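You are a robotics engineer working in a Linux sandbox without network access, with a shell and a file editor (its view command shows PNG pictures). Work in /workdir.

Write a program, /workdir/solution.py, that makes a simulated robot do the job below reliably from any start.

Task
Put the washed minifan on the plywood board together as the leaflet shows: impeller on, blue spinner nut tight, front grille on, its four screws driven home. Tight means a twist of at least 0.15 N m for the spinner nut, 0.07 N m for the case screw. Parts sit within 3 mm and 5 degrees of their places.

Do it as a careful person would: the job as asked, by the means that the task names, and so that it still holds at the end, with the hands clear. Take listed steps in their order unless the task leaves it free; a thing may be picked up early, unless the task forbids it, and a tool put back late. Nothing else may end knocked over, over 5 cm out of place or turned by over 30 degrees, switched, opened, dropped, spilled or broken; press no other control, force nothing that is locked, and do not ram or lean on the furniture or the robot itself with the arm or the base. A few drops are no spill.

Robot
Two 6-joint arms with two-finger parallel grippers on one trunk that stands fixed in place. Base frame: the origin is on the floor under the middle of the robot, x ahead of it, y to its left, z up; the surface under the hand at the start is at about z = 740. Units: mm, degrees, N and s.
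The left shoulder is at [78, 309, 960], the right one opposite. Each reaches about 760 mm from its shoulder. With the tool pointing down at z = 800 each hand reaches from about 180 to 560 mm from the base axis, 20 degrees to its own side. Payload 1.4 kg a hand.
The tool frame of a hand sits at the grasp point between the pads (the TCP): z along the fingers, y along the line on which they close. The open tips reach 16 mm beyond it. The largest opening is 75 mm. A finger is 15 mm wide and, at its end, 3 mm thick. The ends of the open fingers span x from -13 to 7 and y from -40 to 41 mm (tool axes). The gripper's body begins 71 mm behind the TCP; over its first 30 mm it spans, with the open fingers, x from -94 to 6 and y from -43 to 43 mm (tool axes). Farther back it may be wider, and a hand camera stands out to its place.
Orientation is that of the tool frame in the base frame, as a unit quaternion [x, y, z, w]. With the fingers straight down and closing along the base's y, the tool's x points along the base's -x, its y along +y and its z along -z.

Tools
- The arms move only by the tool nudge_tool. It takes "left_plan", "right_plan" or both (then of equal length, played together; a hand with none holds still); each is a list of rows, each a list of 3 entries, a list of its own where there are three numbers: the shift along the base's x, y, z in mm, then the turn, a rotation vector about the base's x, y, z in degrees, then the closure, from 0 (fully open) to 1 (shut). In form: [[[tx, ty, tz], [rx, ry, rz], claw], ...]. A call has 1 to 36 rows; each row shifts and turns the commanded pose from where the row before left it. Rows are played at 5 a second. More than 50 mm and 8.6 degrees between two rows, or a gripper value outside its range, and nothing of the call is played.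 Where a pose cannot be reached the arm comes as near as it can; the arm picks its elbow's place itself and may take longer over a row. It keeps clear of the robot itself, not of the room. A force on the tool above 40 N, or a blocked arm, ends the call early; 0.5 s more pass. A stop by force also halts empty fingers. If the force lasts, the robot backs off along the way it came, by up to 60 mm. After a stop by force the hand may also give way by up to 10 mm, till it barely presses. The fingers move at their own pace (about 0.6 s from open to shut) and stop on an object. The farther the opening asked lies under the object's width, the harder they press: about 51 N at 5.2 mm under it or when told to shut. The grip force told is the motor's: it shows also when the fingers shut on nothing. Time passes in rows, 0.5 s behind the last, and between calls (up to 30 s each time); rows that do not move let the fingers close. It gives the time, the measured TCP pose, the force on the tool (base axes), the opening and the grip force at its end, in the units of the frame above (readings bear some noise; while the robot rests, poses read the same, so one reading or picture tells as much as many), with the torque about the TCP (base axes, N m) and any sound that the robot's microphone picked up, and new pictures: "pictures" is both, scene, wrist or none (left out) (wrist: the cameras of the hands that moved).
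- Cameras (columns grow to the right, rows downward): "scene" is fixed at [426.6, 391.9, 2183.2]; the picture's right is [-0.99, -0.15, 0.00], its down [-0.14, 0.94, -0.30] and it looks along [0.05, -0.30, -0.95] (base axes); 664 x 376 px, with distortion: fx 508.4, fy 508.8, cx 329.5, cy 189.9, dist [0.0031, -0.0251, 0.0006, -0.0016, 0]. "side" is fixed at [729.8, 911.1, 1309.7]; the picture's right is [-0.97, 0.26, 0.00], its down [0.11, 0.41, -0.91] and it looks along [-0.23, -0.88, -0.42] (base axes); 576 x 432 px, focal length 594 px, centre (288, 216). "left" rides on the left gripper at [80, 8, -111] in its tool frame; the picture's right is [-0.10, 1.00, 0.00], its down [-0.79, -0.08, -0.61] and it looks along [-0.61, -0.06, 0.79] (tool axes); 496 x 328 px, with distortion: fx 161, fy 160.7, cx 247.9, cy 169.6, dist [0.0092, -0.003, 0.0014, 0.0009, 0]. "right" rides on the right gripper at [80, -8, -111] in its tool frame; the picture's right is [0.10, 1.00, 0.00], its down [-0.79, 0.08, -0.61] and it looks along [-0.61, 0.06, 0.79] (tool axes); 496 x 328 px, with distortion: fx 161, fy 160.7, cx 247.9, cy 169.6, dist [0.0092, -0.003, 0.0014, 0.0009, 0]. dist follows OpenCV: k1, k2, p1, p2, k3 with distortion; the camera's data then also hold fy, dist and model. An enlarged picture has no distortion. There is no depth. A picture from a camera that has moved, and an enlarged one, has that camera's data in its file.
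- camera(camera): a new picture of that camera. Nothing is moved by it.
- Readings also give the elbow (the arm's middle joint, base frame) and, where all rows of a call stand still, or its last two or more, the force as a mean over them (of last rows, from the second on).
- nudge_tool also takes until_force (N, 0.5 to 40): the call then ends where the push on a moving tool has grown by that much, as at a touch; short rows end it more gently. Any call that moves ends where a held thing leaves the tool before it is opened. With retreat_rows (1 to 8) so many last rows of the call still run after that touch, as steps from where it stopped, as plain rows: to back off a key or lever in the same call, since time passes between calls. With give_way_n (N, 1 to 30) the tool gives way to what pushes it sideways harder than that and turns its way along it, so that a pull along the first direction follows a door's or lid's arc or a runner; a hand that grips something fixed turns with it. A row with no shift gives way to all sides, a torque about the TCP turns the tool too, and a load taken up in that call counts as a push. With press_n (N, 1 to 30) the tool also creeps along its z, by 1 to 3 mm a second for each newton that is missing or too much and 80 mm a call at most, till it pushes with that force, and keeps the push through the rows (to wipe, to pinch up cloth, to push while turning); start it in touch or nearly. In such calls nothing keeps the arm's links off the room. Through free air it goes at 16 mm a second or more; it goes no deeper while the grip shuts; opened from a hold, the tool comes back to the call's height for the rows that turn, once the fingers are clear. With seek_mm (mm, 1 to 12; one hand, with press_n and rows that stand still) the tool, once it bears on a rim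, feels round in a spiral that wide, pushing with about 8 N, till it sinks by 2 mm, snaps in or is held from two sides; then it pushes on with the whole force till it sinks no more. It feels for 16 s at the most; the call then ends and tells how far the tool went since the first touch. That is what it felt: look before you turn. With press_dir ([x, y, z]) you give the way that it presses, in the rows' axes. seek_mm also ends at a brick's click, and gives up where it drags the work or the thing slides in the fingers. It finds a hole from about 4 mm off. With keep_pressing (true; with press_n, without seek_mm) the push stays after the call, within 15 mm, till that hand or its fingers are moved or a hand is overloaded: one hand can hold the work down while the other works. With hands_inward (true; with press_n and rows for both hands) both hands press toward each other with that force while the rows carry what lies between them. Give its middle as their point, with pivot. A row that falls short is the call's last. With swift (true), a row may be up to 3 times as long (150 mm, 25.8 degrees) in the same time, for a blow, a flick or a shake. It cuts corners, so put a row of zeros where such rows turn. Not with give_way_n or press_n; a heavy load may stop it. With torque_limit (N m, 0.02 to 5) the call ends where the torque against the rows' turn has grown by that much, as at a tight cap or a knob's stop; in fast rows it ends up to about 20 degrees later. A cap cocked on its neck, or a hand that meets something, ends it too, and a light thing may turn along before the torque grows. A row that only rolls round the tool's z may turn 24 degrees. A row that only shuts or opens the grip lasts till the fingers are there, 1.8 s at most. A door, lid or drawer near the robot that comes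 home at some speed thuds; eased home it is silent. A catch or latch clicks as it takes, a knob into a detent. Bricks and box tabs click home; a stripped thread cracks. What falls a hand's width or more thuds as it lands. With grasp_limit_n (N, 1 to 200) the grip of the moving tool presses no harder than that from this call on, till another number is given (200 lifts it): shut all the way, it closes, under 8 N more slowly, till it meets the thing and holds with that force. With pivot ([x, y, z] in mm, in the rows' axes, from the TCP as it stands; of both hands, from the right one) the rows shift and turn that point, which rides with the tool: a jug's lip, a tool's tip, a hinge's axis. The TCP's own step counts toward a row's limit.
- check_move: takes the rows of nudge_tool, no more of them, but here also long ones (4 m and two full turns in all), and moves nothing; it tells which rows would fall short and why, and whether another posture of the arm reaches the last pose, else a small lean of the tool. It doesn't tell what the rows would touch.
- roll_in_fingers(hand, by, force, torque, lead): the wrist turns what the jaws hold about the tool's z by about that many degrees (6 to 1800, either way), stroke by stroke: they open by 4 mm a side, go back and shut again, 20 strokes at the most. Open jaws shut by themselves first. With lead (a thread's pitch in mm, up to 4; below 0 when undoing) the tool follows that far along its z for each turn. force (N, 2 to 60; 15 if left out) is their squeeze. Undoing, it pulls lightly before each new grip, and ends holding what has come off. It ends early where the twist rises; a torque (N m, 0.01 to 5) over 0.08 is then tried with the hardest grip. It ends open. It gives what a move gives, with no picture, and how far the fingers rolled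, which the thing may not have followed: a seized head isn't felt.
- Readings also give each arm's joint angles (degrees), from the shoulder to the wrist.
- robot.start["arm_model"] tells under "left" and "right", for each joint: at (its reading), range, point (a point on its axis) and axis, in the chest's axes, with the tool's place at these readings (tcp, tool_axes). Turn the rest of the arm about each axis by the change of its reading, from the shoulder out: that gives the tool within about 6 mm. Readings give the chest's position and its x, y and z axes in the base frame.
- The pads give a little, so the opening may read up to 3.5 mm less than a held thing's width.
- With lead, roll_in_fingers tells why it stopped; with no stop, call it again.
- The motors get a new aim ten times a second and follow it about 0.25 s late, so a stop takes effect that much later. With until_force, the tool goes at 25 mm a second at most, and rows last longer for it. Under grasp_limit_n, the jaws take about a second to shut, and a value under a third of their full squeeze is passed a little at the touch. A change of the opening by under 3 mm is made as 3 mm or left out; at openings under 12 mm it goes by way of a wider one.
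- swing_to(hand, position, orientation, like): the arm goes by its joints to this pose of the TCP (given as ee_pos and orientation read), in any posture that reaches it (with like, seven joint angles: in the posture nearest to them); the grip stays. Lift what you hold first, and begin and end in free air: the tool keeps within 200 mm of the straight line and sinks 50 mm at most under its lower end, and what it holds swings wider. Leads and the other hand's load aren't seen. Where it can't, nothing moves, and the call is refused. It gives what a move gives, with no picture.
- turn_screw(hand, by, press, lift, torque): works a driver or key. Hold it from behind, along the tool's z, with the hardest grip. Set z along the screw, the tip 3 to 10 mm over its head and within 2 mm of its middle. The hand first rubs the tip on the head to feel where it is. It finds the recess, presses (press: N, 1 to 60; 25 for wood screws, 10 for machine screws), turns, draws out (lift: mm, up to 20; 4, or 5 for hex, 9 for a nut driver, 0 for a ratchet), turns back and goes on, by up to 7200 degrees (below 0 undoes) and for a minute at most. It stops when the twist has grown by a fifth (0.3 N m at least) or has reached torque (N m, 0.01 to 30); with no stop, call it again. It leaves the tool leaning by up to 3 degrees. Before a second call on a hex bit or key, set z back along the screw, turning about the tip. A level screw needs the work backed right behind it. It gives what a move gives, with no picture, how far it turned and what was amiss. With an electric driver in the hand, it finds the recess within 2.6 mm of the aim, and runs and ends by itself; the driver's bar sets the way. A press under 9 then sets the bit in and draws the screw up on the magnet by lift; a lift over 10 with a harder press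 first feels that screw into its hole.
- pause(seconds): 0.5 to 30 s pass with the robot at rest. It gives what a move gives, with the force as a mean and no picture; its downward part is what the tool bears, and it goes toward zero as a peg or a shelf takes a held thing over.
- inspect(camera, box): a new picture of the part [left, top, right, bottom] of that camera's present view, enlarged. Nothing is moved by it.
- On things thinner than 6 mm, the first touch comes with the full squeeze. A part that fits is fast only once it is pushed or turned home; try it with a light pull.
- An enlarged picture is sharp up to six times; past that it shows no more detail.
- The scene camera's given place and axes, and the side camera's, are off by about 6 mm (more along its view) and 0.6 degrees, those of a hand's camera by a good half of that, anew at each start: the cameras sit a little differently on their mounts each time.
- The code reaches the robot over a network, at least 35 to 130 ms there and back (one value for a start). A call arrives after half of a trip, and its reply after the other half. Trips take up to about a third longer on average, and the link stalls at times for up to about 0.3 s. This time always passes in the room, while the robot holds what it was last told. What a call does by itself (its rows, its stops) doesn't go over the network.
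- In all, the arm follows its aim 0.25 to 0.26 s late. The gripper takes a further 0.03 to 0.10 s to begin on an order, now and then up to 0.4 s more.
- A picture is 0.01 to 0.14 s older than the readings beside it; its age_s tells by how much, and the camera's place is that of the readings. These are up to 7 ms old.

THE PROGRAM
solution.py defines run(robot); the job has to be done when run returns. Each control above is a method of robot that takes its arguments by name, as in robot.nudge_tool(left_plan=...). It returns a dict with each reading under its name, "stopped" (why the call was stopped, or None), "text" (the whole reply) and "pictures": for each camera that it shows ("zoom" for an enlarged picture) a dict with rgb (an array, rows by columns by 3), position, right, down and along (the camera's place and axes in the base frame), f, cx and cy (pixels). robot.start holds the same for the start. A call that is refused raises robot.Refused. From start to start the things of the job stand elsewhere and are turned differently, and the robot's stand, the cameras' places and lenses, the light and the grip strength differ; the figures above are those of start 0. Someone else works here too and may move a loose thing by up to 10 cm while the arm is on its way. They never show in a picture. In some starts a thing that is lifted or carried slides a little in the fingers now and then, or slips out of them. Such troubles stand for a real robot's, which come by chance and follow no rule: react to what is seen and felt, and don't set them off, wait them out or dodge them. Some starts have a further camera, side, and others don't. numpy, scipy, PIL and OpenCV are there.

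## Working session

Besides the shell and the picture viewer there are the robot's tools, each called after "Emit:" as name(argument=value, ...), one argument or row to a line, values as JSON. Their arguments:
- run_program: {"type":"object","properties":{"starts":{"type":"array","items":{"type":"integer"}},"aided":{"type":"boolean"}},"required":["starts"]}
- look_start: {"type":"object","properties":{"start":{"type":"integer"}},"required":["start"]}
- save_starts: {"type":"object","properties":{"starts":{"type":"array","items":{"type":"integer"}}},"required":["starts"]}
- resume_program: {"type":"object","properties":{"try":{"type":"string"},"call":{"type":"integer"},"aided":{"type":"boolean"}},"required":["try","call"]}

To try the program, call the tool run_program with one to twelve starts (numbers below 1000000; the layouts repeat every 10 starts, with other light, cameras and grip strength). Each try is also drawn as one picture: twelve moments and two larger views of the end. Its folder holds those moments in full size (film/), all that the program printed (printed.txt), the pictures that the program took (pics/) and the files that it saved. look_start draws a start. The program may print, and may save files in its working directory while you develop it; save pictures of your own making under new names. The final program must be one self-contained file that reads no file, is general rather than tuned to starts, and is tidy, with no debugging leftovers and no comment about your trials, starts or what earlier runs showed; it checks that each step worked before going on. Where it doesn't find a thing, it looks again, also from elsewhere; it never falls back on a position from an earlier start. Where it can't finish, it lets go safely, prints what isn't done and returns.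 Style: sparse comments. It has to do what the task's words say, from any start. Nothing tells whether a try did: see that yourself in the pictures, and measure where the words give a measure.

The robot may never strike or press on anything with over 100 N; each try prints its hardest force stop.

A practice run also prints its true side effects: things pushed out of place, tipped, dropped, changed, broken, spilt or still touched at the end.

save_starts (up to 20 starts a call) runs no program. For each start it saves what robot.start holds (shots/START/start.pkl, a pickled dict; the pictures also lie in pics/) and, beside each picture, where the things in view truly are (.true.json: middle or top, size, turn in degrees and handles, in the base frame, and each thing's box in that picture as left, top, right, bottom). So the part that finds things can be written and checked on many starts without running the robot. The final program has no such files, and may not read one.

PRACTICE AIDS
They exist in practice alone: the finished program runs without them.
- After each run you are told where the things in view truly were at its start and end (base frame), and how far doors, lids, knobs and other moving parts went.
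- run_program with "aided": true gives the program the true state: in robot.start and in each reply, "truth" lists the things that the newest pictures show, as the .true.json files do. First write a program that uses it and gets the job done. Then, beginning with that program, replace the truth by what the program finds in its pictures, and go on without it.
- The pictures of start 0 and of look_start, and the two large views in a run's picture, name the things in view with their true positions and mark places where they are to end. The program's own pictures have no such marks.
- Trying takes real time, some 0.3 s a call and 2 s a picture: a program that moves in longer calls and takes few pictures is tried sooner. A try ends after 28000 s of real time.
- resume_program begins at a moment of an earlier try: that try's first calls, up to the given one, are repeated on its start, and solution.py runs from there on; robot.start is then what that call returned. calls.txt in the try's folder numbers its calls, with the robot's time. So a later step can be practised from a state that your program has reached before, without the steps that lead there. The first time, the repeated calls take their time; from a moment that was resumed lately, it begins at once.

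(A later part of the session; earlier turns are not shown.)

View /workdir/v/a.png

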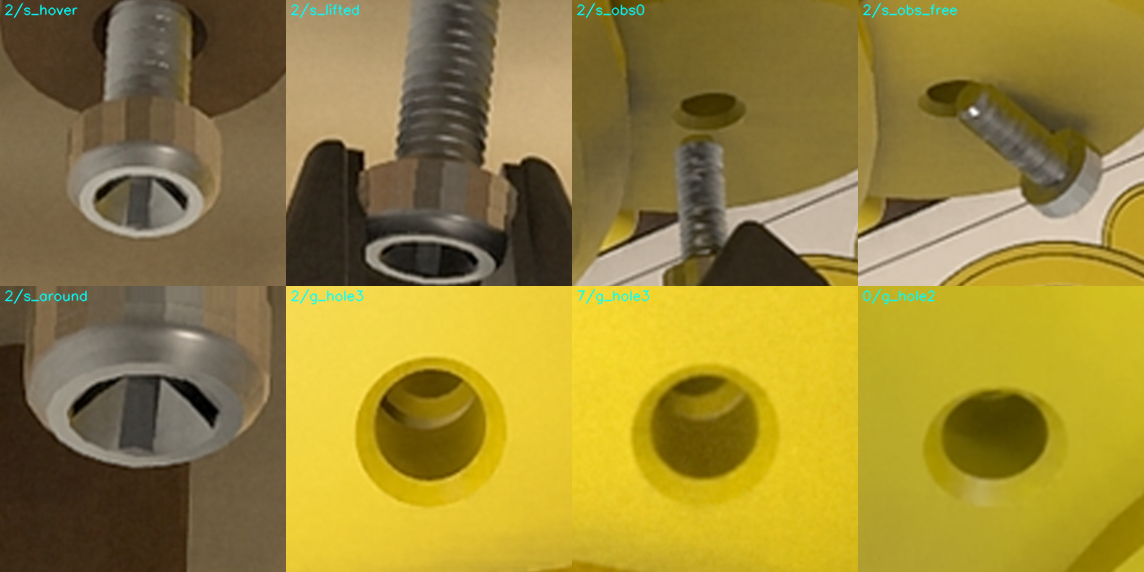

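```bash
cd /workdir && ls -la . src dev | head -100 && wc -l src/*.py && cat src/a_geom.py src/b_vision.py
```

```text
.:
total 100
drwxr-xr-x 10 agent agent  4096 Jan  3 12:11 .
drwxr-xr-x 22 root  root   4096 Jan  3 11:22 ..
drwxr-xr-x  2 agent agent  4096 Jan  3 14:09 __pycache__
drwxr-xr-x  2 agent agent  4096 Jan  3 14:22 dev
drwxr-xr-x  2 agent agent  4096 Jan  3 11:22 pics
drwxr-xr-x 48 agent agent  4096 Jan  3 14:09 runs
drwxr-xr-x 22 agent agent  4096 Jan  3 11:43 shots
-rw-r--r--  1 agent agent 58426 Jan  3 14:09 solution.py
drwxr-xr-x  2 agent agent  4096 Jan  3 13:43 src
drwxr-xr-x  3 agent agent  4096 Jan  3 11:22 start0
drwxr-xr-x  2 agent agent  4096 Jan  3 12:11 v

dev:
total 208
drwxr-xr-x  2 agent agent 4096 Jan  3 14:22 .
drwxr-xr-x 10 agent agent 4096 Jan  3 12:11 ..
-rw-r--r--  1 agent agent  519 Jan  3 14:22 crop.py
-rw-r--r--  1 agent agent  883 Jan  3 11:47 e1.py
-rw-r--r--  1 agent agent 1691 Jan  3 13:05 e10.py
-rw-r--r--  1 agent agent  623 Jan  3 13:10 e11.py
-rw-r--r--  1 agent agent 1954 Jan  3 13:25 e12.py
-rw-r--r--  1 agent agent 1507 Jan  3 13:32 e13.py
-rw-r--r--  1 agent agent 1245 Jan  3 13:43 e14.py
-rw-r--r--  1 agent agent 1309 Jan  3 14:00 e15.py
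-rw-r--r--  1 agent agent 2549 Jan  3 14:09 e16.py
-rw-r--r--  1 agent agent  479 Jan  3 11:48 e2.py
-rw-r--r--  1 agent agent  651 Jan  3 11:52 e3.py
-rw-r--r--  1 agent agent 1767 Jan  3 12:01 e4.py
-rw-r--r--  1 agent agent 1258 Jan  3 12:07 e5.py
-rw-r--r--  1 agent agent 1757 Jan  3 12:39 e6.py
-rw-r--r--  1 agent agent  960 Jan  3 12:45 e7.py
-rw-r--r--  1 agent agent 1343 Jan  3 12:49 e8.py
-rw-r--r--  1 agent agent  412 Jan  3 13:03 e9.py
-rw-r--r--  1 agent agent 4190 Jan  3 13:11 hooks.py
-rw-r--r--  1 agent agent 1114 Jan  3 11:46 kin.py
-rw-r--r--  1 agent agent  588 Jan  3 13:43 lg.py
-rw-r--r--  1 agent agent 3130 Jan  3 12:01 lib0.py
-rw-r--r--  1 agent agent 4079 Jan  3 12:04 meas.py
-rwxr-xr-x  1 agent agent  105 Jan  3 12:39 mk.sh
-rw-r--r--  1 agent agent  795 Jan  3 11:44 mont.py
-rw-r--r--  1 agent agent  684 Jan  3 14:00 prep.py
-rw-r--r--  1 agent agent  182 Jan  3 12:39 pv.py
-rwxr-xr-x  1 agent agent  326 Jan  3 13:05 rs.sh
-rw-r--r--  1 agent agent  955 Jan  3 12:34 t1.py
-rw-r--r--  1 agent agent  884 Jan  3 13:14 t10.py
-rw-r--r--  1 agent agent 2214 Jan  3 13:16 t11.py
-rw-r--r--  1 agent agent  637 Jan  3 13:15 t12.py
-rw-r--r--  1 agent agent  819 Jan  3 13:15 t13.py
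-rw-r--r--  1 agent agent  565 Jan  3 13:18 t14.py
-rw-r--r--  1 agent agent  536 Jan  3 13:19 t15.py
-rw-r--r--  1 agent agent 2784 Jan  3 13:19 t16.py
-rw-r--r--  1 agent agent  564 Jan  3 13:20 t17.py
-rw-r--r--  1 agent agent 1743 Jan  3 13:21 t18.py
-rw-r--r--  1 agent agent 2178 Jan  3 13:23 t19.py
-rw-r--r--  1 agent agent 2329 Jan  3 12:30 t2.py
-rw-r--r--  1 agent agent 1068 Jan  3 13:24 t20.py
-rw-r--r--  1 agent agent  738 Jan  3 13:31 t21.py
-rw-r--r--  1 agent agent  545 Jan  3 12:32 t3.py
-rw-r--r--  1 agent agent 1961 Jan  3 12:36 t4.py
-rw-r--r--  1 agent agent  957 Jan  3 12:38 t5.py
-rw-r--r--  1 agent agent  717 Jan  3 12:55 t6.py
-rw-r--r--  1 agent agent  326 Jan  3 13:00 t7.py
-rw-r--r--  1 agent agent 1010 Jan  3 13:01 t8.py
-rw-r--r--  1 agent agent  680 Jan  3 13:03 t9.py
-rw-r--r--  1 agent agent 3312 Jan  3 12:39 vz.py

src:
total 64
drwxr-xr-x  2 agent agent  4096 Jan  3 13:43 .
drwxr-xr-x 10 agent agent  4096 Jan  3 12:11 ..
-rw-r--r--  1 agent agent  1969 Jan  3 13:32 a_geom.py
-rw-r--r--  1 agent agent 13297 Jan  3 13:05 b_vision.py
-rw-r--r--  1 agent agent  5205 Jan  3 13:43 c_parts.py
-rw-r--r--  1 agent agent 11348 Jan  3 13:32 d_arm.py
-rw-r--r--  1 agent agent  6751 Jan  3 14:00 e_board.py
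-rw-r--r--  1 agent agent  4886 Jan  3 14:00 f_loose.py
   87 src/a_geom.py
  256 src/b_vision.py
  106 src/c_parts.py
  240 src/d_arm.py
  148 src/e_board.py
   98 src/f_loose.py
  935 total
import cv2
import numpy as np
from scipy.spatial.transform import Rotation

# Units: mm, degrees, N. A pose is a 4 x 4 matrix.
X, Y, Z = np.eye(3)


def norm(v):
    return float(np.linalg.norm(v))


def unit(v):
    return np.asarray(v, float) / np.linalg.norm(v, axis=-1, keepdims=True)


def rot(v):
    return cv2.Rodrigues(np.radians(np.asarray(v, float)))[0]


def rotvec(R):
    return np.degrees(Rotation.from_matrix(R[:3, :3]).as_rotvec())


def pose(p=(0, 0, 0), R=np.eye(3)):
    T = np.eye(4)
    T[:3, :3], T[:3, 3] = R, p
    return T


def shift(x=0, y=0, z=0):
    return pose((x, y, z))


def spin(angle):
    return pose(R=rot(Z * angle))


def inv(T):
    return np.linalg.inv(T)


def at(T, points):
    return np.asarray(points, float) @ T[:3, :3].T + T[:3, 3]


def stepped(T, x):
    return T @ pose(x[:3], rot(x[3:]))


def swung(T, point, angle):
    """T turned round the upright through the point."""
    return pose(point, rot(Z * angle)) @ pose(-point) @ T


def offset(A, B):
    """The shift and turn, in the axes of A, that lead from A to B."""
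    D = inv(A) @ B
    return np.r_[D[:3, 3], rotvec(D)]


def heading(v):
    return float(np.degrees(np.arctan2(v[1], v[0])))


def between(a, b):
    return float(np.degrees(np.arccos(np.clip(unit(a) @ unit(b), -1, 1))))


def wrap(angle, period=360):
    return (angle + period / 2) % period - period / 2


def slopes(function, n, step=0.01):
    """The Jacobian of a function of n numbers, at zero."""
    zero = function(np.zeros(n))
    return np.stack([(function(step * e) - zero) / step for e in np.eye(n)], -1)


def spread(*deviations):
    """A pose's covariance from deviations along and about its axes: two numbers, or six."""
    return np.diag(np.repeat(deviations, 6 // len(deviations)) ** 2.0)


def leaning(yaw, lean):
    """Tool axes with level jaws, the fingers leaning from straight down toward yaw."""
    return rot(Z * yaw) @ rot(-Y * lean) @ np.diag([-1.0, 1, -1])


# ---------------------------------------------------------------- pictures

TONES = {
    "light": lambda r, g, b: r + g + b + 40,
    "dark": lambda r, g, b: -(r + g + b + 40),
    "yellow": lambda r, g, b: np.maximum(np.minimum(r, g) - b, 0) + 15,
    "blue": lambda r, g, b: np.maximum(b - r + 20, 0) + 25,
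    "orange": lambda r, g, b: np.maximum(r - 1.2 * g, 0) + 15,
    "white": lambda r, g, b: 100 * (b + 10) / (r + 10),
}


class Shot:
    """An undistorted picture with its camera's pose."""

    def __init__(self, picture, camera=None):
        self.rgb = np.asarray(picture["rgb"], np.float32)
        self.f, self.centre = picture["f"], np.array([picture["cx"], picture["cy"]])
        if camera is None:
            axes = np.column_stack([picture[k] for k in ("right", "down", "along")])
            camera = pose(picture["position"], Rotation.from_matrix(axes).as_matrix())
        self.camera = camera
        self.free = np.ones(self.rgb.shape[:2], np.uint8)
        self.cache = {}

    def local(self, points):
        return (points - self.camera[:3, 3]) @ self.camera[:3, :3]

    def pixel(self, points):
        q = self.local(points)
        return self.centre + self.f * q[..., :2] / np.maximum(q[..., 2:], 1)

    def ray(self, pixel):
        d = (np.asarray(pixel, float) - self.centre) / self.f
        return np.concatenate([d, np.ones_like(d[..., :1])], -1) @ self.camera[:3, :3].T

    def on_plane(self, pixel, frame, z):
        """Where the pixel's ray meets the height z of frame, in that frame."""
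        eye, d = at(inv(frame), self.camera[:3, 3]), self.ray(pixel) @ frame[:3, :3]
        return eye + d * (z - eye[2]) / d[..., 2:]

    def hide(self, points):
        hull = cv2.convexHull(np.clip(self.pixel(points), -3000, 3000).astype(np.int32))
        cv2.fillConvexPoly(self.free, hull, 0)

    def sees(self, pixel):
        u, v = np.round(pixel[..., 0]).astype(int), np.round(pixel[..., 1]).astype(int)
        h, w = self.free.shape
        return (u > 2) & (u < w - 3) & (v > 2) & (v < h - 3) & (self.free[v.clip(0, h - 1), u.clip(0, w - 1)] > 0)

    def tone(self, name, blur=0.7):
        """A grey picture in which one kind of surface stands out."""
        if (name, blur) not in self.cache:
            self.cache[name, blur] = cv2.GaussianBlur(TONES[name](*np.moveaxis(self.rgb, 2, 0)), (0, 0), blur)
        return self.cache[name, blur]


class Ground:
    """A shot redrawn from straight above, at one height of a frame, 2 mm to a cell."""

    def __init__(self, shot, frame, z, half_x, half_y):
        x, y = np.meshgrid(np.arange(-half_x, half_x, 2.0), np.arange(-half_y, half_y, 2.0))
        self.points = np.dstack([x, y, np.full_like(x, z)])
        pixel = shot.pixel(at(frame, self.points))
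        self.seen = shot.sees(pixel)
        self.r, self.g, self.b = np.moveaxis(sample(shot.rgb, pixel), 2, 0) + 1

    def yellow(self):
        return self.seen & (self.b < 0.45 * self.g) & (self.g > 0.72 * self.r) & (self.g > 50)

    def pale(self):
        """Less coloured than the wood round it."""
        return self.seen & (self.b / self.r > 1.22 * np.percentile((self.b / self.r)[self.seen], 45))

    def white(self):
        return self.pale() & (self.b < 1.25 * self.r) & (self.b > 0.8 * np.median(self.b[self.seen]))

    def black(self):
        return self.pale() & (self.r < 0.6 * np.median(self.r[self.seen]))

    def blue(self):
        return self.seen & (self.b > 1.6 * self.r) & (self.b > 1.1 * self.g)

    def blobs(self, mask, area, bridge):
        """The middle and the heading of each patch of about this area, the likeliest first."""
        mask = cv2.morphologyEx(mask.astype(np.uint8), cv2.MORPH_OPEN, np.ones((2, 2), np.uint8))
        mask = cv2.morphologyEx(mask, cv2.MORPH_CLOSE, np.ones((bridge // 2 | 1,) * 2, np.uint8))
        _, labels, stats, _ = cv2.connectedComponentsWithStats(mask)
        misfit = abs(np.log(4 * stats[:, 4] / area))
        for k in (k for k in np.argsort(misfit) if k and misfit[k] < 0.9):
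            points = self.points[labels == k]
            yield points.mean(0), heading(np.linalg.eigh(np.cov(points[:, :2].T))[1][:, 1])

    def peaks(self, mask, radius, count):
        """The places round which the mask is densest, each with the share of the disc that it fills."""
        disc = cv2.getStructuringElement(cv2.MORPH_ELLIPSE, (int(radius) | 1,) * 2).astype(np.float32)
        share = cv2.filter2D(mask.astype(np.float32), -1, disc / disc.sum(), borderType=cv2.BORDER_CONSTANT)
        for _ in range(count):
            best = np.unravel_index(share.argmax(), share.shape)
            yield self.points[best], float(share[best])
            share[np.linalg.norm(self.points - self.points[best], axis=2) < 1.4 * radius] = 0


def sample(image, pixel):
    pixel = np.asarray(pixel, np.float32)
    flat = pixel.reshape(-1, pixel.shape[-2], 2)
    out = cv2.remap(image, flat[..., 0], flat[..., 1], cv2.INTER_LINEAR, borderMode=cv2.BORDER_REPLICATE)
    return out.reshape(pixel.shape[:-1] + image.shape[2:])


class Outline:
    """Points on a thing's edges. At each, its tone falls toward the direction out."""

    def __init__(self, eye):
        self.eye, self.parts = eye, []

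    def add(self, points, along, out, tone, signed=True, weight=1.0, keep=None):
        shown = slice(None) if keep is None else keep(points)
        points, along, out = (np.broadcast_to(a, points.shape)[shown] for a in (points, along, out))
        n = len(points)
        self.parts.append((points, along, out, np.full(n, tone, "U8"), np.full(n, signed), np.full(n, weight)))

    def ring(self, centre, radius, n, tone, side=0, hole=False, slope=0.0, **how):
        """side: 1 for the half that faces the eye, -1 for the other half."""
        a = (np.arange(n) + 0.5) * 2 * np.pi / n
        out = np.c_[np.cos(a), np.sin(a), 0 * a]
        points = np.asarray(centre, float) + radius * out
        shown = side * np.einsum("ij,ij->i", self.eye - points, out + slope * Z) >= 0
        self.add(points[shown], np.cross(Z, out[shown]), out[shown] * (-1 if hole else 1), tone, **how)

    def line(self, a, b, n, out, tone, **how):
        self.add(np.linspace(a, b, n), unit(np.subtract(b, a)), np.asarray(out, float), tone, **how)

    def flanks(self, centre, radius, z0, z1, n, tone, upper=None, **how):
        """The two side lines of an upright cylinder, or of a cone with another upper radius."""
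        centre = np.array([centre[0], centre[1], 0.0])
        toward = (self.eye - centre) * (1, 1, 0)
        if norm(toward) > 1.2 * radius:
            for sign in (1, -1):
                out = rot(Z * sign * np.degrees(np.arccos(radius / norm(toward)))) @ unit(toward)
                self.line(centre + radius * out + z0 * Z, centre + (upper or radius) * out + z1 * Z, n, out, tone, **how)

    def band(self, z, radius, n, tone, out, **how):
        """The line between two colours round an upright cylinder, as far as it faces the eye."""
        a = np.radians(heading(self.eye) + np.linspace(-55, 55, n // 2))
        radial = np.c_[np.cos(a), np.sin(a), 0 * a]
        self.add(radius * radial + z * Z, np.cross(Z, radial), out, tone, **how)


def in_sight(eye, points, centre, radius, z0, z1, inner=0.0):
    """Whether the lines from the eye to the points pass clear of an upright cylinder or tube."""
    heights = np.linspace(z0, z1, 6)[:, None]
    t = (heights - points[:, 2]) / (eye[2] - points[:, 2])
    r = np.linalg.norm(points[:, :2] + t[..., None] * (eye - points)[:, :2] - centre[:2], axis=2)
    return ~((t > 1e-4) & (r < radius) & (r >= inner)).any(0)


class Edges:
    """An outline as one shot shows it with the thing at a given pose."""

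    def __init__(self, shot, model, T, margin=0):
        outline = Outline(at(inv(T), shot.camera[:3, 3]))
        model(outline)
        points, along, out, tone, signed, weight = (np.concatenate(a) for a in zip(*outline.parts))
        pixel = shot.pixel(at(T, points))
        tangent = shot.pixel(at(T, points + 0.1 * along)) - pixel + 1e-9
        normal = unit(tangent[:, ::-1] * (1, -1))
        normal *= np.sign(((shot.pixel(at(T, points + 0.1 * out)) - pixel) * normal).sum(1) + 1e-12)[:, None]
        size = np.array(shot.free.shape[::-1])
        shown = (abs(pixel - size / 2) < size / 2 + margin).all(1) if margin else shot.sees(pixel)
        self.points, self.pixel, self.normal = points[shown], pixel[shown], normal[shown]
        self.tone, self.signed, self.weight = tone[shown], signed[shown], weight[shown]

    def fall(self, shot, pixel, span, blur):
        """How much the tone falls across each edge at pixel[edge, candidate]: as it is, and as a share of it."""
        inside, outside = np.ones((2,) + pixel.shape[:2], np.float32)
        for name in set(self.tone):
            k = self.tone == name
            image, step = shot.tone(name, blur), self.normal[k, None] * span
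            inside[k], outside[k] = sample(image, pixel[k] - step), sample(image, pixel[k] + step)
        fall = np.where(self.signed[:, None], inside - outside, abs(inside - outside)) * shot.sees(pixel)
        return fall, 2 * fall / abs(inside + outside)

    def nearest(self, shot, reach):
        """The offset of the best edge along each normal, whether there is one, and its contrast."""
        s = np.arange(-reach - 1, reach + 1.01, 0.5)
        g, contrast = self.fall(shot, self.pixel[:, None] + self.normal[:, None] * s[:, None], 1.0, 0.7)
        peak = (g[:, 1:-1] >= g[:, :-2]) & (g[:, 1:-1] > g[:, 2:]) & (contrast[:, 1:-1] > 0.03)
        merit = peak * np.tanh(contrast[:, 1:-1] / 0.25) * np.exp(-(s[1:-1] / reach) ** 2)
        k, i = merit.argmax(1) + 1, np.arange(len(g))
        a, b, c = g[i, k - 1], g[i, k], g[i, k + 1]
        return s[k] + 0.25 * (a - c) / np.minimum(a - 2 * b + c, -1e-6), merit.max(1) > 0, contrast[i, k]


class Fit:
    """The pose of an outline in a shot, from a guess and its covariance. score is the share of edges found."""

    def __init__(self, shot, model, guess, doubt, tries=4):
        self.shot, self.model, self.guess, self.doubt = shot, model, guess, doubt
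        self.pose, self.score, self.merit, self.count = guess, 0.0, -np.inf, 0
        self.information = np.zeros((6, 6))
        for start in self.starts(tries):
            self.refine(start)

    def starts(self, tries):
        """Draws poses from the covariance and slides each over the picture."""
        shot, found = self.shot, []
        first = Edges(shot, self.model, self.guess, 40)
        if len(first.points) < 8:
            return []
        middle = first.points.mean(0)
        slope = slopes(lambda x: shot.pixel(at(stepped(self.guess, x), middle)), 6)
        scatter = slope @ self.doubt @ slope.T + 0.5 * np.eye(2)
        gain = self.doubt @ slope.T @ np.linalg.inv(scatter)
        reach = 3 * np.sqrt(scatter.diagonal().max())
        blur = float(np.clip(np.ceil(reach / 20), 1, 3))
        line = np.arange(-min(reach // blur, 45), min(reach // blur, 45) + 1) * blur
        grid = np.stack(np.meshgrid(line, line), -1).reshape(-1, 2)
        far = (grid @ np.linalg.inv(scatter) * grid).sum(1)
        grid, far = grid[far < 10], far[far < 10]
        draws = np.random.default_rng(0).multivariate_normal(np.zeros(6), self.doubt, tries)
        draws[0] = 0
        for x in draws - draws @ slope.T @ gain.T:
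            edges = Edges(shot, self.model, stepped(self.guess, x), 40)
            if len(edges.points) < 8:
                continue
            contrast = edges.fall(shot, edges.pixel[:, None] + grid, blur, blur)[1]
            merit = edges.weight @ np.tanh(contrast / 0.25) * np.exp(-far / 40)
            for _ in range(2):
                best = merit.argmax()
                found.append((merit[best], stepped(self.guess, x + gain @ grid[best])))
                merit[np.linalg.norm(grid - grid[best], axis=1) < 3 * blur] = -1e9
        return [self.guess] + [T for _, T in sorted(found, key=lambda item: -item[0])[:2 + tries // 3]]

    def refine(self, T):
        shot, prior = self.shot, np.linalg.inv(self.doubt)
        for reach in (7, 6, 4.5, 3.5, 2.5, 2, 1.5):
            edges = Edges(shot, self.model, T)
            if len(edges.points) < 8:
                return
            away, found, contrast = edges.nearest(shot, reach)
            slope = slopes(lambda x: (shot.pixel(at(stepped(T, x), edges.points)) * edges.normal).sum(1), 6)
            x, noise = np.zeros(6), max(reach / 4, 0.5)
            before, link = offset(self.guess, T), slopes(lambda x: offset(self.guess, stepped(T, x)), 6)
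            for _ in range(4):
                w = found * edges.weight / (1 + ((away - slope @ x) / noise) ** 2) / noise ** 2 / 3
                information = slope.T @ (w[:, None] * slope)
                x = np.linalg.solve(information + link.T @ prior @ link, slope.T @ (w * away) - link.T @ prior @ before)
            T = stepped(T, x)
        close = found * np.exp(-((away - slope @ x) / 1.2) ** 2) * edges.weight
        merit = close @ np.tanh(abs(contrast) / 0.15) - 0.5 * before @ prior @ before
        if merit > self.merit:
            self.pose, self.merit, self.information = T, merit, information
            self.score, self.count = close.sum() / edges.weight.sum(), len(close)
```

```bash
cd /workdir && cat src/c_parts.py src/d_arm.py
```

```text
# ---------------------------------------------------------------- the parts
# Each part's frame has z up and its origin on the axis.

HOLES = 76.1 * np.array([[-1, 1, 0], [1, 1, 0], [1, -1, 0], [-1, -1, 0]])
HOLDERS = np.array([[174, -126, -70], [220, -126, -70], [174, -76, -70], [220, -76, -70.0]])
TABLE, BOARD, RIM_HEIGHT = 740.0, 14.0, 87.0
EAR = 7.0


def posts(o):
    """The board's posts and the bosses in them, in the cage's frame."""
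    clear = lambda p: in_sight(o.eye, p, 0 * Z, 100, -60, 12)
    for hole in HOLES:
        o.flanks(hole, 16, -30, -80, 8, "dark", keep=clear)
        o.ring(hole - 85 * Z, 16, 16, "dark", side=1, keep=clear, weight=0.5)


def cage(o):
    """Origin at the height of the rim's top."""
    off_bosses = lambda p: np.linalg.norm(p[:, None, :2] - HOLES[:, :2], axis=2).min(1) > 18
    outside = lambda p: (np.hypot(p[:, 0], p[:, 1]) > 99) & in_sight(o.eye, p, 0 * Z, 93, -60, 0)
    o.ring((0, 0, 0), 80, 90, "yellow", side=1, hole=True)
    o.ring((0, 0, 0), 80, 90, "light", side=-1, hole=True)
    o.ring((0, 0, 0), 92, 100, "yellow", side=-1, keep=off_bosses)
    o.ring((0, 0, 0), 92, 100, "light", side=1, keep=off_bosses)
    o.ring((0, 0, -8), 91, 60, "yellow", side=1, keep=off_bosses, weight=0.5)
    o.ring((0, 0, -8), 80, 50, "yellow", side=-1, hole=True, weight=0.5)
    for hole in HOLES:
        o.ring(hole - 0.6 * Z, 2.2, 8, "light", hole=True)
        o.ring(hole - 1.5 * Z, 12, 20, "yellow", side=-1, keep=outside)
        o.ring(hole - 1.5 * Z, 12, 20, "light", side=1, keep=outside, weight=0.5)
        o.flanks(hole, 12, -4, -14, 3, "yellow", keep=outside)
    posts(o)


def holders(o):
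    """The pegs in which the screws stand, in the cage's frame."""
    for top in HOLDERS:
        o.flanks(top, 9, top[2] - 2, top[2] - 14, 6, "dark")
        o.ring(top - 16 * Z, 9, 20, "dark", side=1)
        o.ring(top, 9, 20, "dark", side=-1, keep=lambda p: in_sight(o.eye, p, top, 5.5, top[2] + 5, top[2] + 12))


def grille(o):
    """Origin in the face that rests on the cage's rim."""
    clear = lambda p: in_sight(o.eye, p, 0 * Z, 98, 5, 16) & (np.hypot(p[:, 0], p[:, 1]) > 101)
    past_knob = lambda p: in_sight(o.eye, p, 0 * Z, 23, 18, 35)
    o.ring((0, 0, 17), 79.8, 90, "yellow", hole=True, keep=past_knob)
    o.ring((0, 0, 17), 94, 90, "yellow", keep=past_knob, signed=False, weight=0.5)
    o.ring((0, 0, 12), 99, 90, "yellow", side=1, slope=1, keep=past_knob, signed=False, weight=0.5)
    o.ring((0, 0, 34.3), 17, 24, "yellow", hole=True)
    o.ring((0, 0, 34.3), 4.7, 10, "blue")
    for hole in HOLES:
        o.ring(hole + EAR * Z, 2.9, 10, "yellow", hole=True, keep=clear)
        o.ring(hole + 5 * Z, 26, 36, "yellow", side=1, slope=1, keep=clear, signed=False)


def impeller(o):
    """Origin under the hub."""
    o.ring((0, 0, 30), 4.3, 24, "light", hole=True, weight=2)
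    o.ring((0, 0, 28.5), 16, 40, "light", side=1, signed=False)
    o.ring((0, 0, 28.5), 16, 40, "light", side=-1, signed=False, weight=0.5)
    o.flanks(0 * Z, 16, 17, 27, 8, "light", signed=False, weight=0.5)


def nut(o):
    """Origin under the nut."""
    o.ring((0, 0, 19), 11.7, 36, "blue", side=-1, slope=-2)
    o.ring((0, 0, 19), 11.7, 36, "light", side=1, signed=False, weight=0.3)
    o.flanks(0 * Z, 13.5, 3, 13, 10, "blue")
    o.ring((0, 0, 2.2), 13.5, 36, "blue", side=1)


def screwdriver(o):
    """Origin in the tip, z toward the handle."""
    for z0, r0, z1, r1, tone in ((4, 2.9, 13, 3, "dark"), (106, 13, 123, 13, "orange"), (128, 13.5, 148, 16.2, "dark"),
                                 (152, 16.5, 186, 16.5, "dark")):
        o.flanks(0 * Z, r0, z0, z1, 8, tone, upper=r1)
    o.flanks(0 * Z, 3, 16, 98, 20, "light", signed=False, weight=0.5)
    for z, radius, n, tone, out in ((14, 3, 8, "dark", Z), (125, 13, 24, "orange", Z), (189.5, 16.3, 24, "orange", -Z)):
        o.band(z, radius, n, tone, out)


# A finger's edges as the hand's camera sees them: x, distance from the pad's plane, z (tool axes).
FINGER_BACK = np.array([[6, 3.15, 13], [6, 6, -3], [6, 7.4, -11], [6, 11.7, -22], [6, 18.75, -38]])
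FINGER_FACE = np.array([[-4.6, -0.1, 15], [-18.2, 0.2, 2], [-26.7, 0.7, -8], [-38, 1.5, -20], [-53.8, 3, -34]])


def open_fingers(o):
    for sign in (1, -1):
        place = lambda p: (np.asarray(p) + (0, 37.5, 0)) * (1, sign, 1)
        for edge, out in ((FINGER_BACK, sign * Y), (FINGER_FACE, -sign * Y)):
            for a, b in zip(edge, edge[1:]):
                o.line(place(a + 0.1 * (b - a)), place(b + 0.1 * (a - b)), 8, out, "dark")
        o.line(place((3, -0.1, 15)), place((-3.7, -0.1, 15)), 6, -sign * Y, "dark")
        o.line(place((6, 1.1, 15.5)), place((6, 1.9, 15.5)), 4, Z, "dark")


def gripper_hulls(gap):
    """Convex pieces that cover the gripper, in tool axes."""
    tip = [[8, -1, 17], [8, 4, 17], [-6, -1, 17], [8, 9, -11], [8, -1, -11], [-31, -0.5, -11]]
    root = [[8, 9, -11], [8, -1, -11], [-31, -0.5, -11], [8, 30, -58], [8, 30, -72], [8, -1, -72], [-80, 2, -58]]
    body = [[x, y, z] for x in (-96, 14) for y in (-62, 62) for z in (-64, -110)]
    return [(np.array(piece) + (0, gap / 2, 0)) * (1, sign, 1) for piece in (tip, root) for sign in (1, -1)] + [np.array(body)]


# ---------------------------------------------------------------- the arms
# Joints: turn, shoulder, elbow, wrist pitch, wrist side, roll.

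SHOULDER, UPPER_ARM, FOREARM, WRIST, ELBOW_KINK = 20.0, 264.0, 252.2, 74.0, 13.76
WRIST_TO_TCP = np.array([44, 0, 166.3])
LOWEST = np.array([-148, -88, 2, -88, -88, -118])
HIGHEST = np.array([148, 118, 175, 88, 88, 118])
MID_REACH = np.array([0, 25, 110, 45, 0, 0])
OPEN, FINGER_CORNER = 75.0, np.array([6, 0, 15.5])
HAND_HULL = np.array([[x, y, z] for x, z, half in ((101, -119, 22), (88, -105, 22), (40, -120, 12), (6, -70, 50), (-105, -58, 50))
                      for y in (-half, 0, half)])


class Failed(Exception):
    pass


def forward(base, q):
    turn = rot(Z * q[0])
    upper, fore, wrist = (turn @ rot(Y * a) for a in (q[1], q[1] + q[2] - ELBOW_KINK, q[1] + q[2] + q[3]))
    R = wrist @ rot(-X * q[4]) @ rot(Z * q[5])
    links = SHOULDER * turn[:, 0] + UPPER_ARM * upper[:, 2] + FOREARM * fore[:, 2] + WRIST * wrist[:, 2]
    return pose(base + links + R @ WRIST_TO_TCP, R)


def inverse(base, T):
    w = at(T, -WRIST_TO_TCP) - base
    turn = heading(w)
    w, R = w @ rot(Z * turn), rot(-Z * turn) @ T[:3, :3]
    pitch = heading((R[2, 2], R[0, 2])) % 360
    side = np.degrees(np.arcsin(R[1, 2]))
    r, _, h = w - WRIST * rot(Y * pitch)[:, 2] - SHOULDER * X
    bend = np.arccos(np.clip((r * r + h * h - UPPER_ARM ** 2 - FOREARM ** 2) / (2 * UPPER_ARM * FOREARM), -1, 1))
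    shoulder = heading((h, r)) - heading((UPPER_ARM + FOREARM * np.cos(bend), FOREARM * np.sin(bend)))
    elbow = np.degrees(bend) + ELBOW_KINK
    roll = heading(rot(X * side) @ rot(-Y * pitch) @ R[:, 0])
    return np.array([turn, shoulder, elbow, pitch - shoulder - elbow, side, roll])


def joint_errors(q, bias):
    """How far the joints are from their readings q.

    bias holds six fixed offsets, which turn the tool but hardly shift it in mid reach, and the shift
    that is left there. Near full stretch the joints cannot make up for the offsets' whole shift.
    """
    q = np.r_[q[:2], max(q[2], ELBOW_KINK + 2), q[3:]]
    way = bias[6:] + (forward(0, MID_REACH) - forward(0, MID_REACH + bias[:6]))[:3, 3]
    made_up = 1000 * (inverse(0, pose(way / 1000) @ forward(0, q)) - q)
    return bias[:6] + made_up * 8 / max(abs(made_up).max(), 8)


class Hand:
    """An arm with its gripper and camera.

    The joints' readings are off by some degrees. Each sight of the fan refines these errors and the
    board's pose (the cage's frame, x toward the screwdriver), and all poses here are corrected by them.
    """

    def __init__(self, robot, side):
        self.robot, self.side = robot, side
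        start = robot.start
        self.base = np.add(start["chest position"], start["arm_model"][side]["point"][0] * (X + Y))
        self.bias, self.board, self.claw = np.zeros(9), shift(z=TABLE + BOARD + RIM_HEIGHT), 0.0
        self.doubt = np.diag(np.array([1, 1, 1, 4, 3, 4, 4, 4, 7, 300, 300, 1, 0.2, 0.2, 90]) ** 2)
        self.take(start)
        self.aim = self.reading
        self.wide = Shot(start["pictures"][side])
        self.mount = inv(self.reading) @ self.wide.camera

    def take(self, reply):
        self.reply = reply
        R = Rotation.from_quat(reply[self.side + "_orientation"]).as_matrix()
        self.reading = pose(reply[self.side + "_ee_pos"], R)
        self.joints = inverse(self.base, self.reading)
        self.gap = reply[self.side + "_finger_gap"]
        self.force = np.array(reply[self.side + "_ft_force"])

    @property
    def pose(self):
        return self.true_pose(self.joints, self.bias)

    def true_pose(self, q, bias):
        return forward(self.base, q + joint_errors(q, bias))

    def angles(self, T):
        """What the joints read when the hand truly has this pose."""
        q = true = inverse(self.base, T)
        for _ in range(5):
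            q = true - joint_errors(q, self.bias)
        return q

    def room(self, T):
        """The degrees that the nearest joint has left at this pose; a straight elbow counts as a limit."""
        q = self.angles(T)
        stretch = min(q[2], inverse(self.base, T)[2]) - ELBOW_KINK - 8
        return min((q - LOWEST).min(), (HIGHEST - q).min(), stretch)

    def toward(self, point):
        return heading(np.asarray(point) - self.base)

    def rows(self, goals, pace):
        rows, last = [], self.aim
        for goal in goals:
            aim = forward(self.base, self.angles(goal))
            way, turn = aim[:3, 3] - last[:3, 3], rotvec(aim @ inv(last))
            n = int(max(np.ceil(norm(way) / pace[0]), np.ceil(norm(turn) / pace[1]), 1))
            rows, last = rows + n * [[(way / n).tolist(), (turn / n).tolist(), self.claw]], aim
        return rows, last

    def move(self, *goals, gap=None, pace=(30, 8), rest=0, **how):
        """Goes through the poses in straight lines. Returns why it was stopped, or None."""
        self.claw = self.claw if gap is None else 1 - gap / OPEN
        rows, self.aim = self.rows(goals, pace)
        rows += rest * [[[0, 0, 0], [0, 0, 0], self.claw]]
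        for first in range(0, len(rows), 36):
            self.take(self.robot.nudge_tool(**{self.side + "_plan": rows[first:first + 36]}, **how))
            stopped = self.reply["stopped"] or ("out of reach" if "out of reach" in self.reply["text"] else None)
            if stopped:
                self.aim = self.reading
                return stopped
        return None

    def settle(self, goal, point=0 * Z, within=0.6):
        """Brings a point of the hand to its place in free air, although the joints lag."""
        for _ in range(5):
            miss = (at(self.pose, point) - at(goal, point)) * (1, 1, 0.5)
            if norm(miss) < within and norm(offset(self.pose, goal)[3:]) < within:
                break
            self.aim = self.reading
            self.move(goal, pace=(10, 4))

    def can(self, *goals):
        """Whether the arm can go through the poses without meeting its limits or the trunk."""
        if min(map(self.room, goals)) < 2:
            return False
        rows, _ = self.rows(self.route(goals[0], 80)[:-1] + list(goals), (500, 120))
        return "fall short" not in self.robot.check_move(**{self.side + "_plan": rows[:36]})["text"]

    def clear(self, T):
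        """Whether the gripper's body and the camera stay off the board and the fan at this pose."""
        p = at(inv(self.board) @ T, HAND_HULL)
        return (p[:, 2] > np.where(np.hypot(p[:, 0], p[:, 1]) < 135, 24, 10 - RIM_HEIGHT)).all()

    def shot(self, point=None, radius=0.0):
        """A picture of a ball round the point, or of the whole view, with the gripper masked."""
        self.wide.camera = self.pose @ self.mount
        size = np.array(self.wide.free.shape[::-1])
        middle, half = size / 2, size / 2
        if point is not None:
            depth = max(self.wide.local(point)[2], 30)
            half = size * np.clip(self.wide.f * radius * norm(self.wide.local(point)) / depth ** 2 / size[1], 1 / 12, 0.5)
            middle = np.clip(self.wide.pixel(point), half, size - half)
        box = [int(round(a)) for a in np.r_[middle - half, middle + half]]
        shot = Shot(self.robot.inspect(camera=self.side, box=box)["pictures"]["zoom"], self.wide.camera)
        for hull in gripper_hulls(self.gap):
            shot.hide(at(self.pose, hull))
        return shot

    def viewpoint(self, point, distance, lean=0, aside=0):
        """A pose in reach, near this lean, from which the camera sees the point clear of the fingers."""
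        for more in sorted(range(-40, 61, 5), key=abs):
            R = leaning(self.toward(point) + aside, lean + more)
            T = pose(point - R @ (self.mount[:3, 3] + distance * rot(-Y * 16)[:, 2]), R)
            if self.clear(T) and self.can(T):
                return T
        return None

    def raised(self, T, height):
        """T at no less than this height over the cage's rim, drawn in and leant as far as the reach asks."""
        T = shift(z=max(self.board[2, 3] + height - T[2, 3], 0)) @ T
        for _ in range(15):
            if inverse(self.base, T)[2] < ELBOW_KINK + 15:
                T = pose(10 * unit((self.base - T[:3, 3]) * (X + Y))) @ T
        return self.true_pose(np.clip(self.angles(T), LOWEST + 2, HIGHEST - 2), self.bias)

    def route(self, goal, height):
        a, b = (inverse(self.base, self.raised(T, height)) for T in (self.pose, goal))
        steps = np.linspace(a, b, int(abs(b - a).max() / 15) + 2)
        return [self.raised(forward(self.base, q), height) for q in steps] + [goal]

    def travel(self, goal, height=80, gap=None):
        """Up, across and down to the goal, through free air."""
        for more in (0, 60, 120):
            self.aim = self.reading
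            stopped = self.move(*self.route(goal, height + more), gap=gap, rest=1)
            if not stopped:
                return self.settle(goal, within=5)
            self.move(shift(40, 0, 20) @ self.pose)
        raise Failed(f"the {self.side} arm was stopped on its way: {stopped}")

    def relax(self):
        """Takes the load off the joints by aiming where they are."""
        self.move(self.pose)

    def park(self, height=170):
        yaw = np.sign(self.base[1]) * 30
        self.travel(self.raised(pose((self.base + 300 * rot(Z * yaw)[:, 0]) * (X + Y), leaning(yaw, 10)), height))

    def seen_with(self, x, T):
        """Where T on the board would show if the offsets and the board's pose were off by x."""
        true = self.true_pose(self.joints, self.bias + x[:9])
        return self.pose @ inv(true) @ stepped(self.board, x[9:]) @ inv(self.board) @ T

    def doubt_of(self, T):
        slope = slopes(lambda x: offset(T, self.seen_with(x, T)), 15)
        return slope @ self.doubt @ slope.T + spread(1.5, 0.3)

    def learn(self, seen, information):
        """Takes in a sight of the board's frame."""
        noise = np.linalg.inv(information + 1e-4 * np.eye(6)) + spread(0.8, 0.15)
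        misfit = lambda x: offset(seen, self.seen_with(x, self.board))
        x = np.zeros(15)
        for _ in range(4):
            slope = slopes(lambda dx: misfit(x + dx), 15)
            gain = self.doubt @ slope.T @ np.linalg.inv(slope @ self.doubt @ slope.T + noise)
            x = gain @ (slope @ x - misfit(x))
        self.bias, self.board = self.bias + x[:9], stepped(self.board, x[9:])
        self.doubt = self.doubt - gain @ slope @ self.doubt + np.diag(6 * [0.03 ** 2] + 3 * [0.2 ** 2] + 6 * [0])
        self.doubt = (self.doubt + self.doubt.T) / 2

    def expect_board(self, board, shifted, turned):
        """Forgets where on the table the board lies, but for this guess."""
        self.board = board
        for k, deviation in ((9, shifted), (10, shifted), (14, turned)):
            self.doubt[k], self.doubt[:, k] = 0, 0
            self.doubt[k, k] = deviation ** 2

    def find_camera(self):
        """Corrects the camera's place on the hand by the open fingers, seen against a light ground."""
        fit = Fit(self.bare_shot(), open_fingers, self.pose, spread(3, 0.3), 8)
        if fit.score > 0.75:
            self.mount = inv(fit.pose) @ self.pose @ self.mount
        return fit.score > 0.75

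    def bare_shot(self):
        shot = self.shot(at(self.pose, (0, 0, 0)), 38)
        shot.free[:] = 1
        return shot
```

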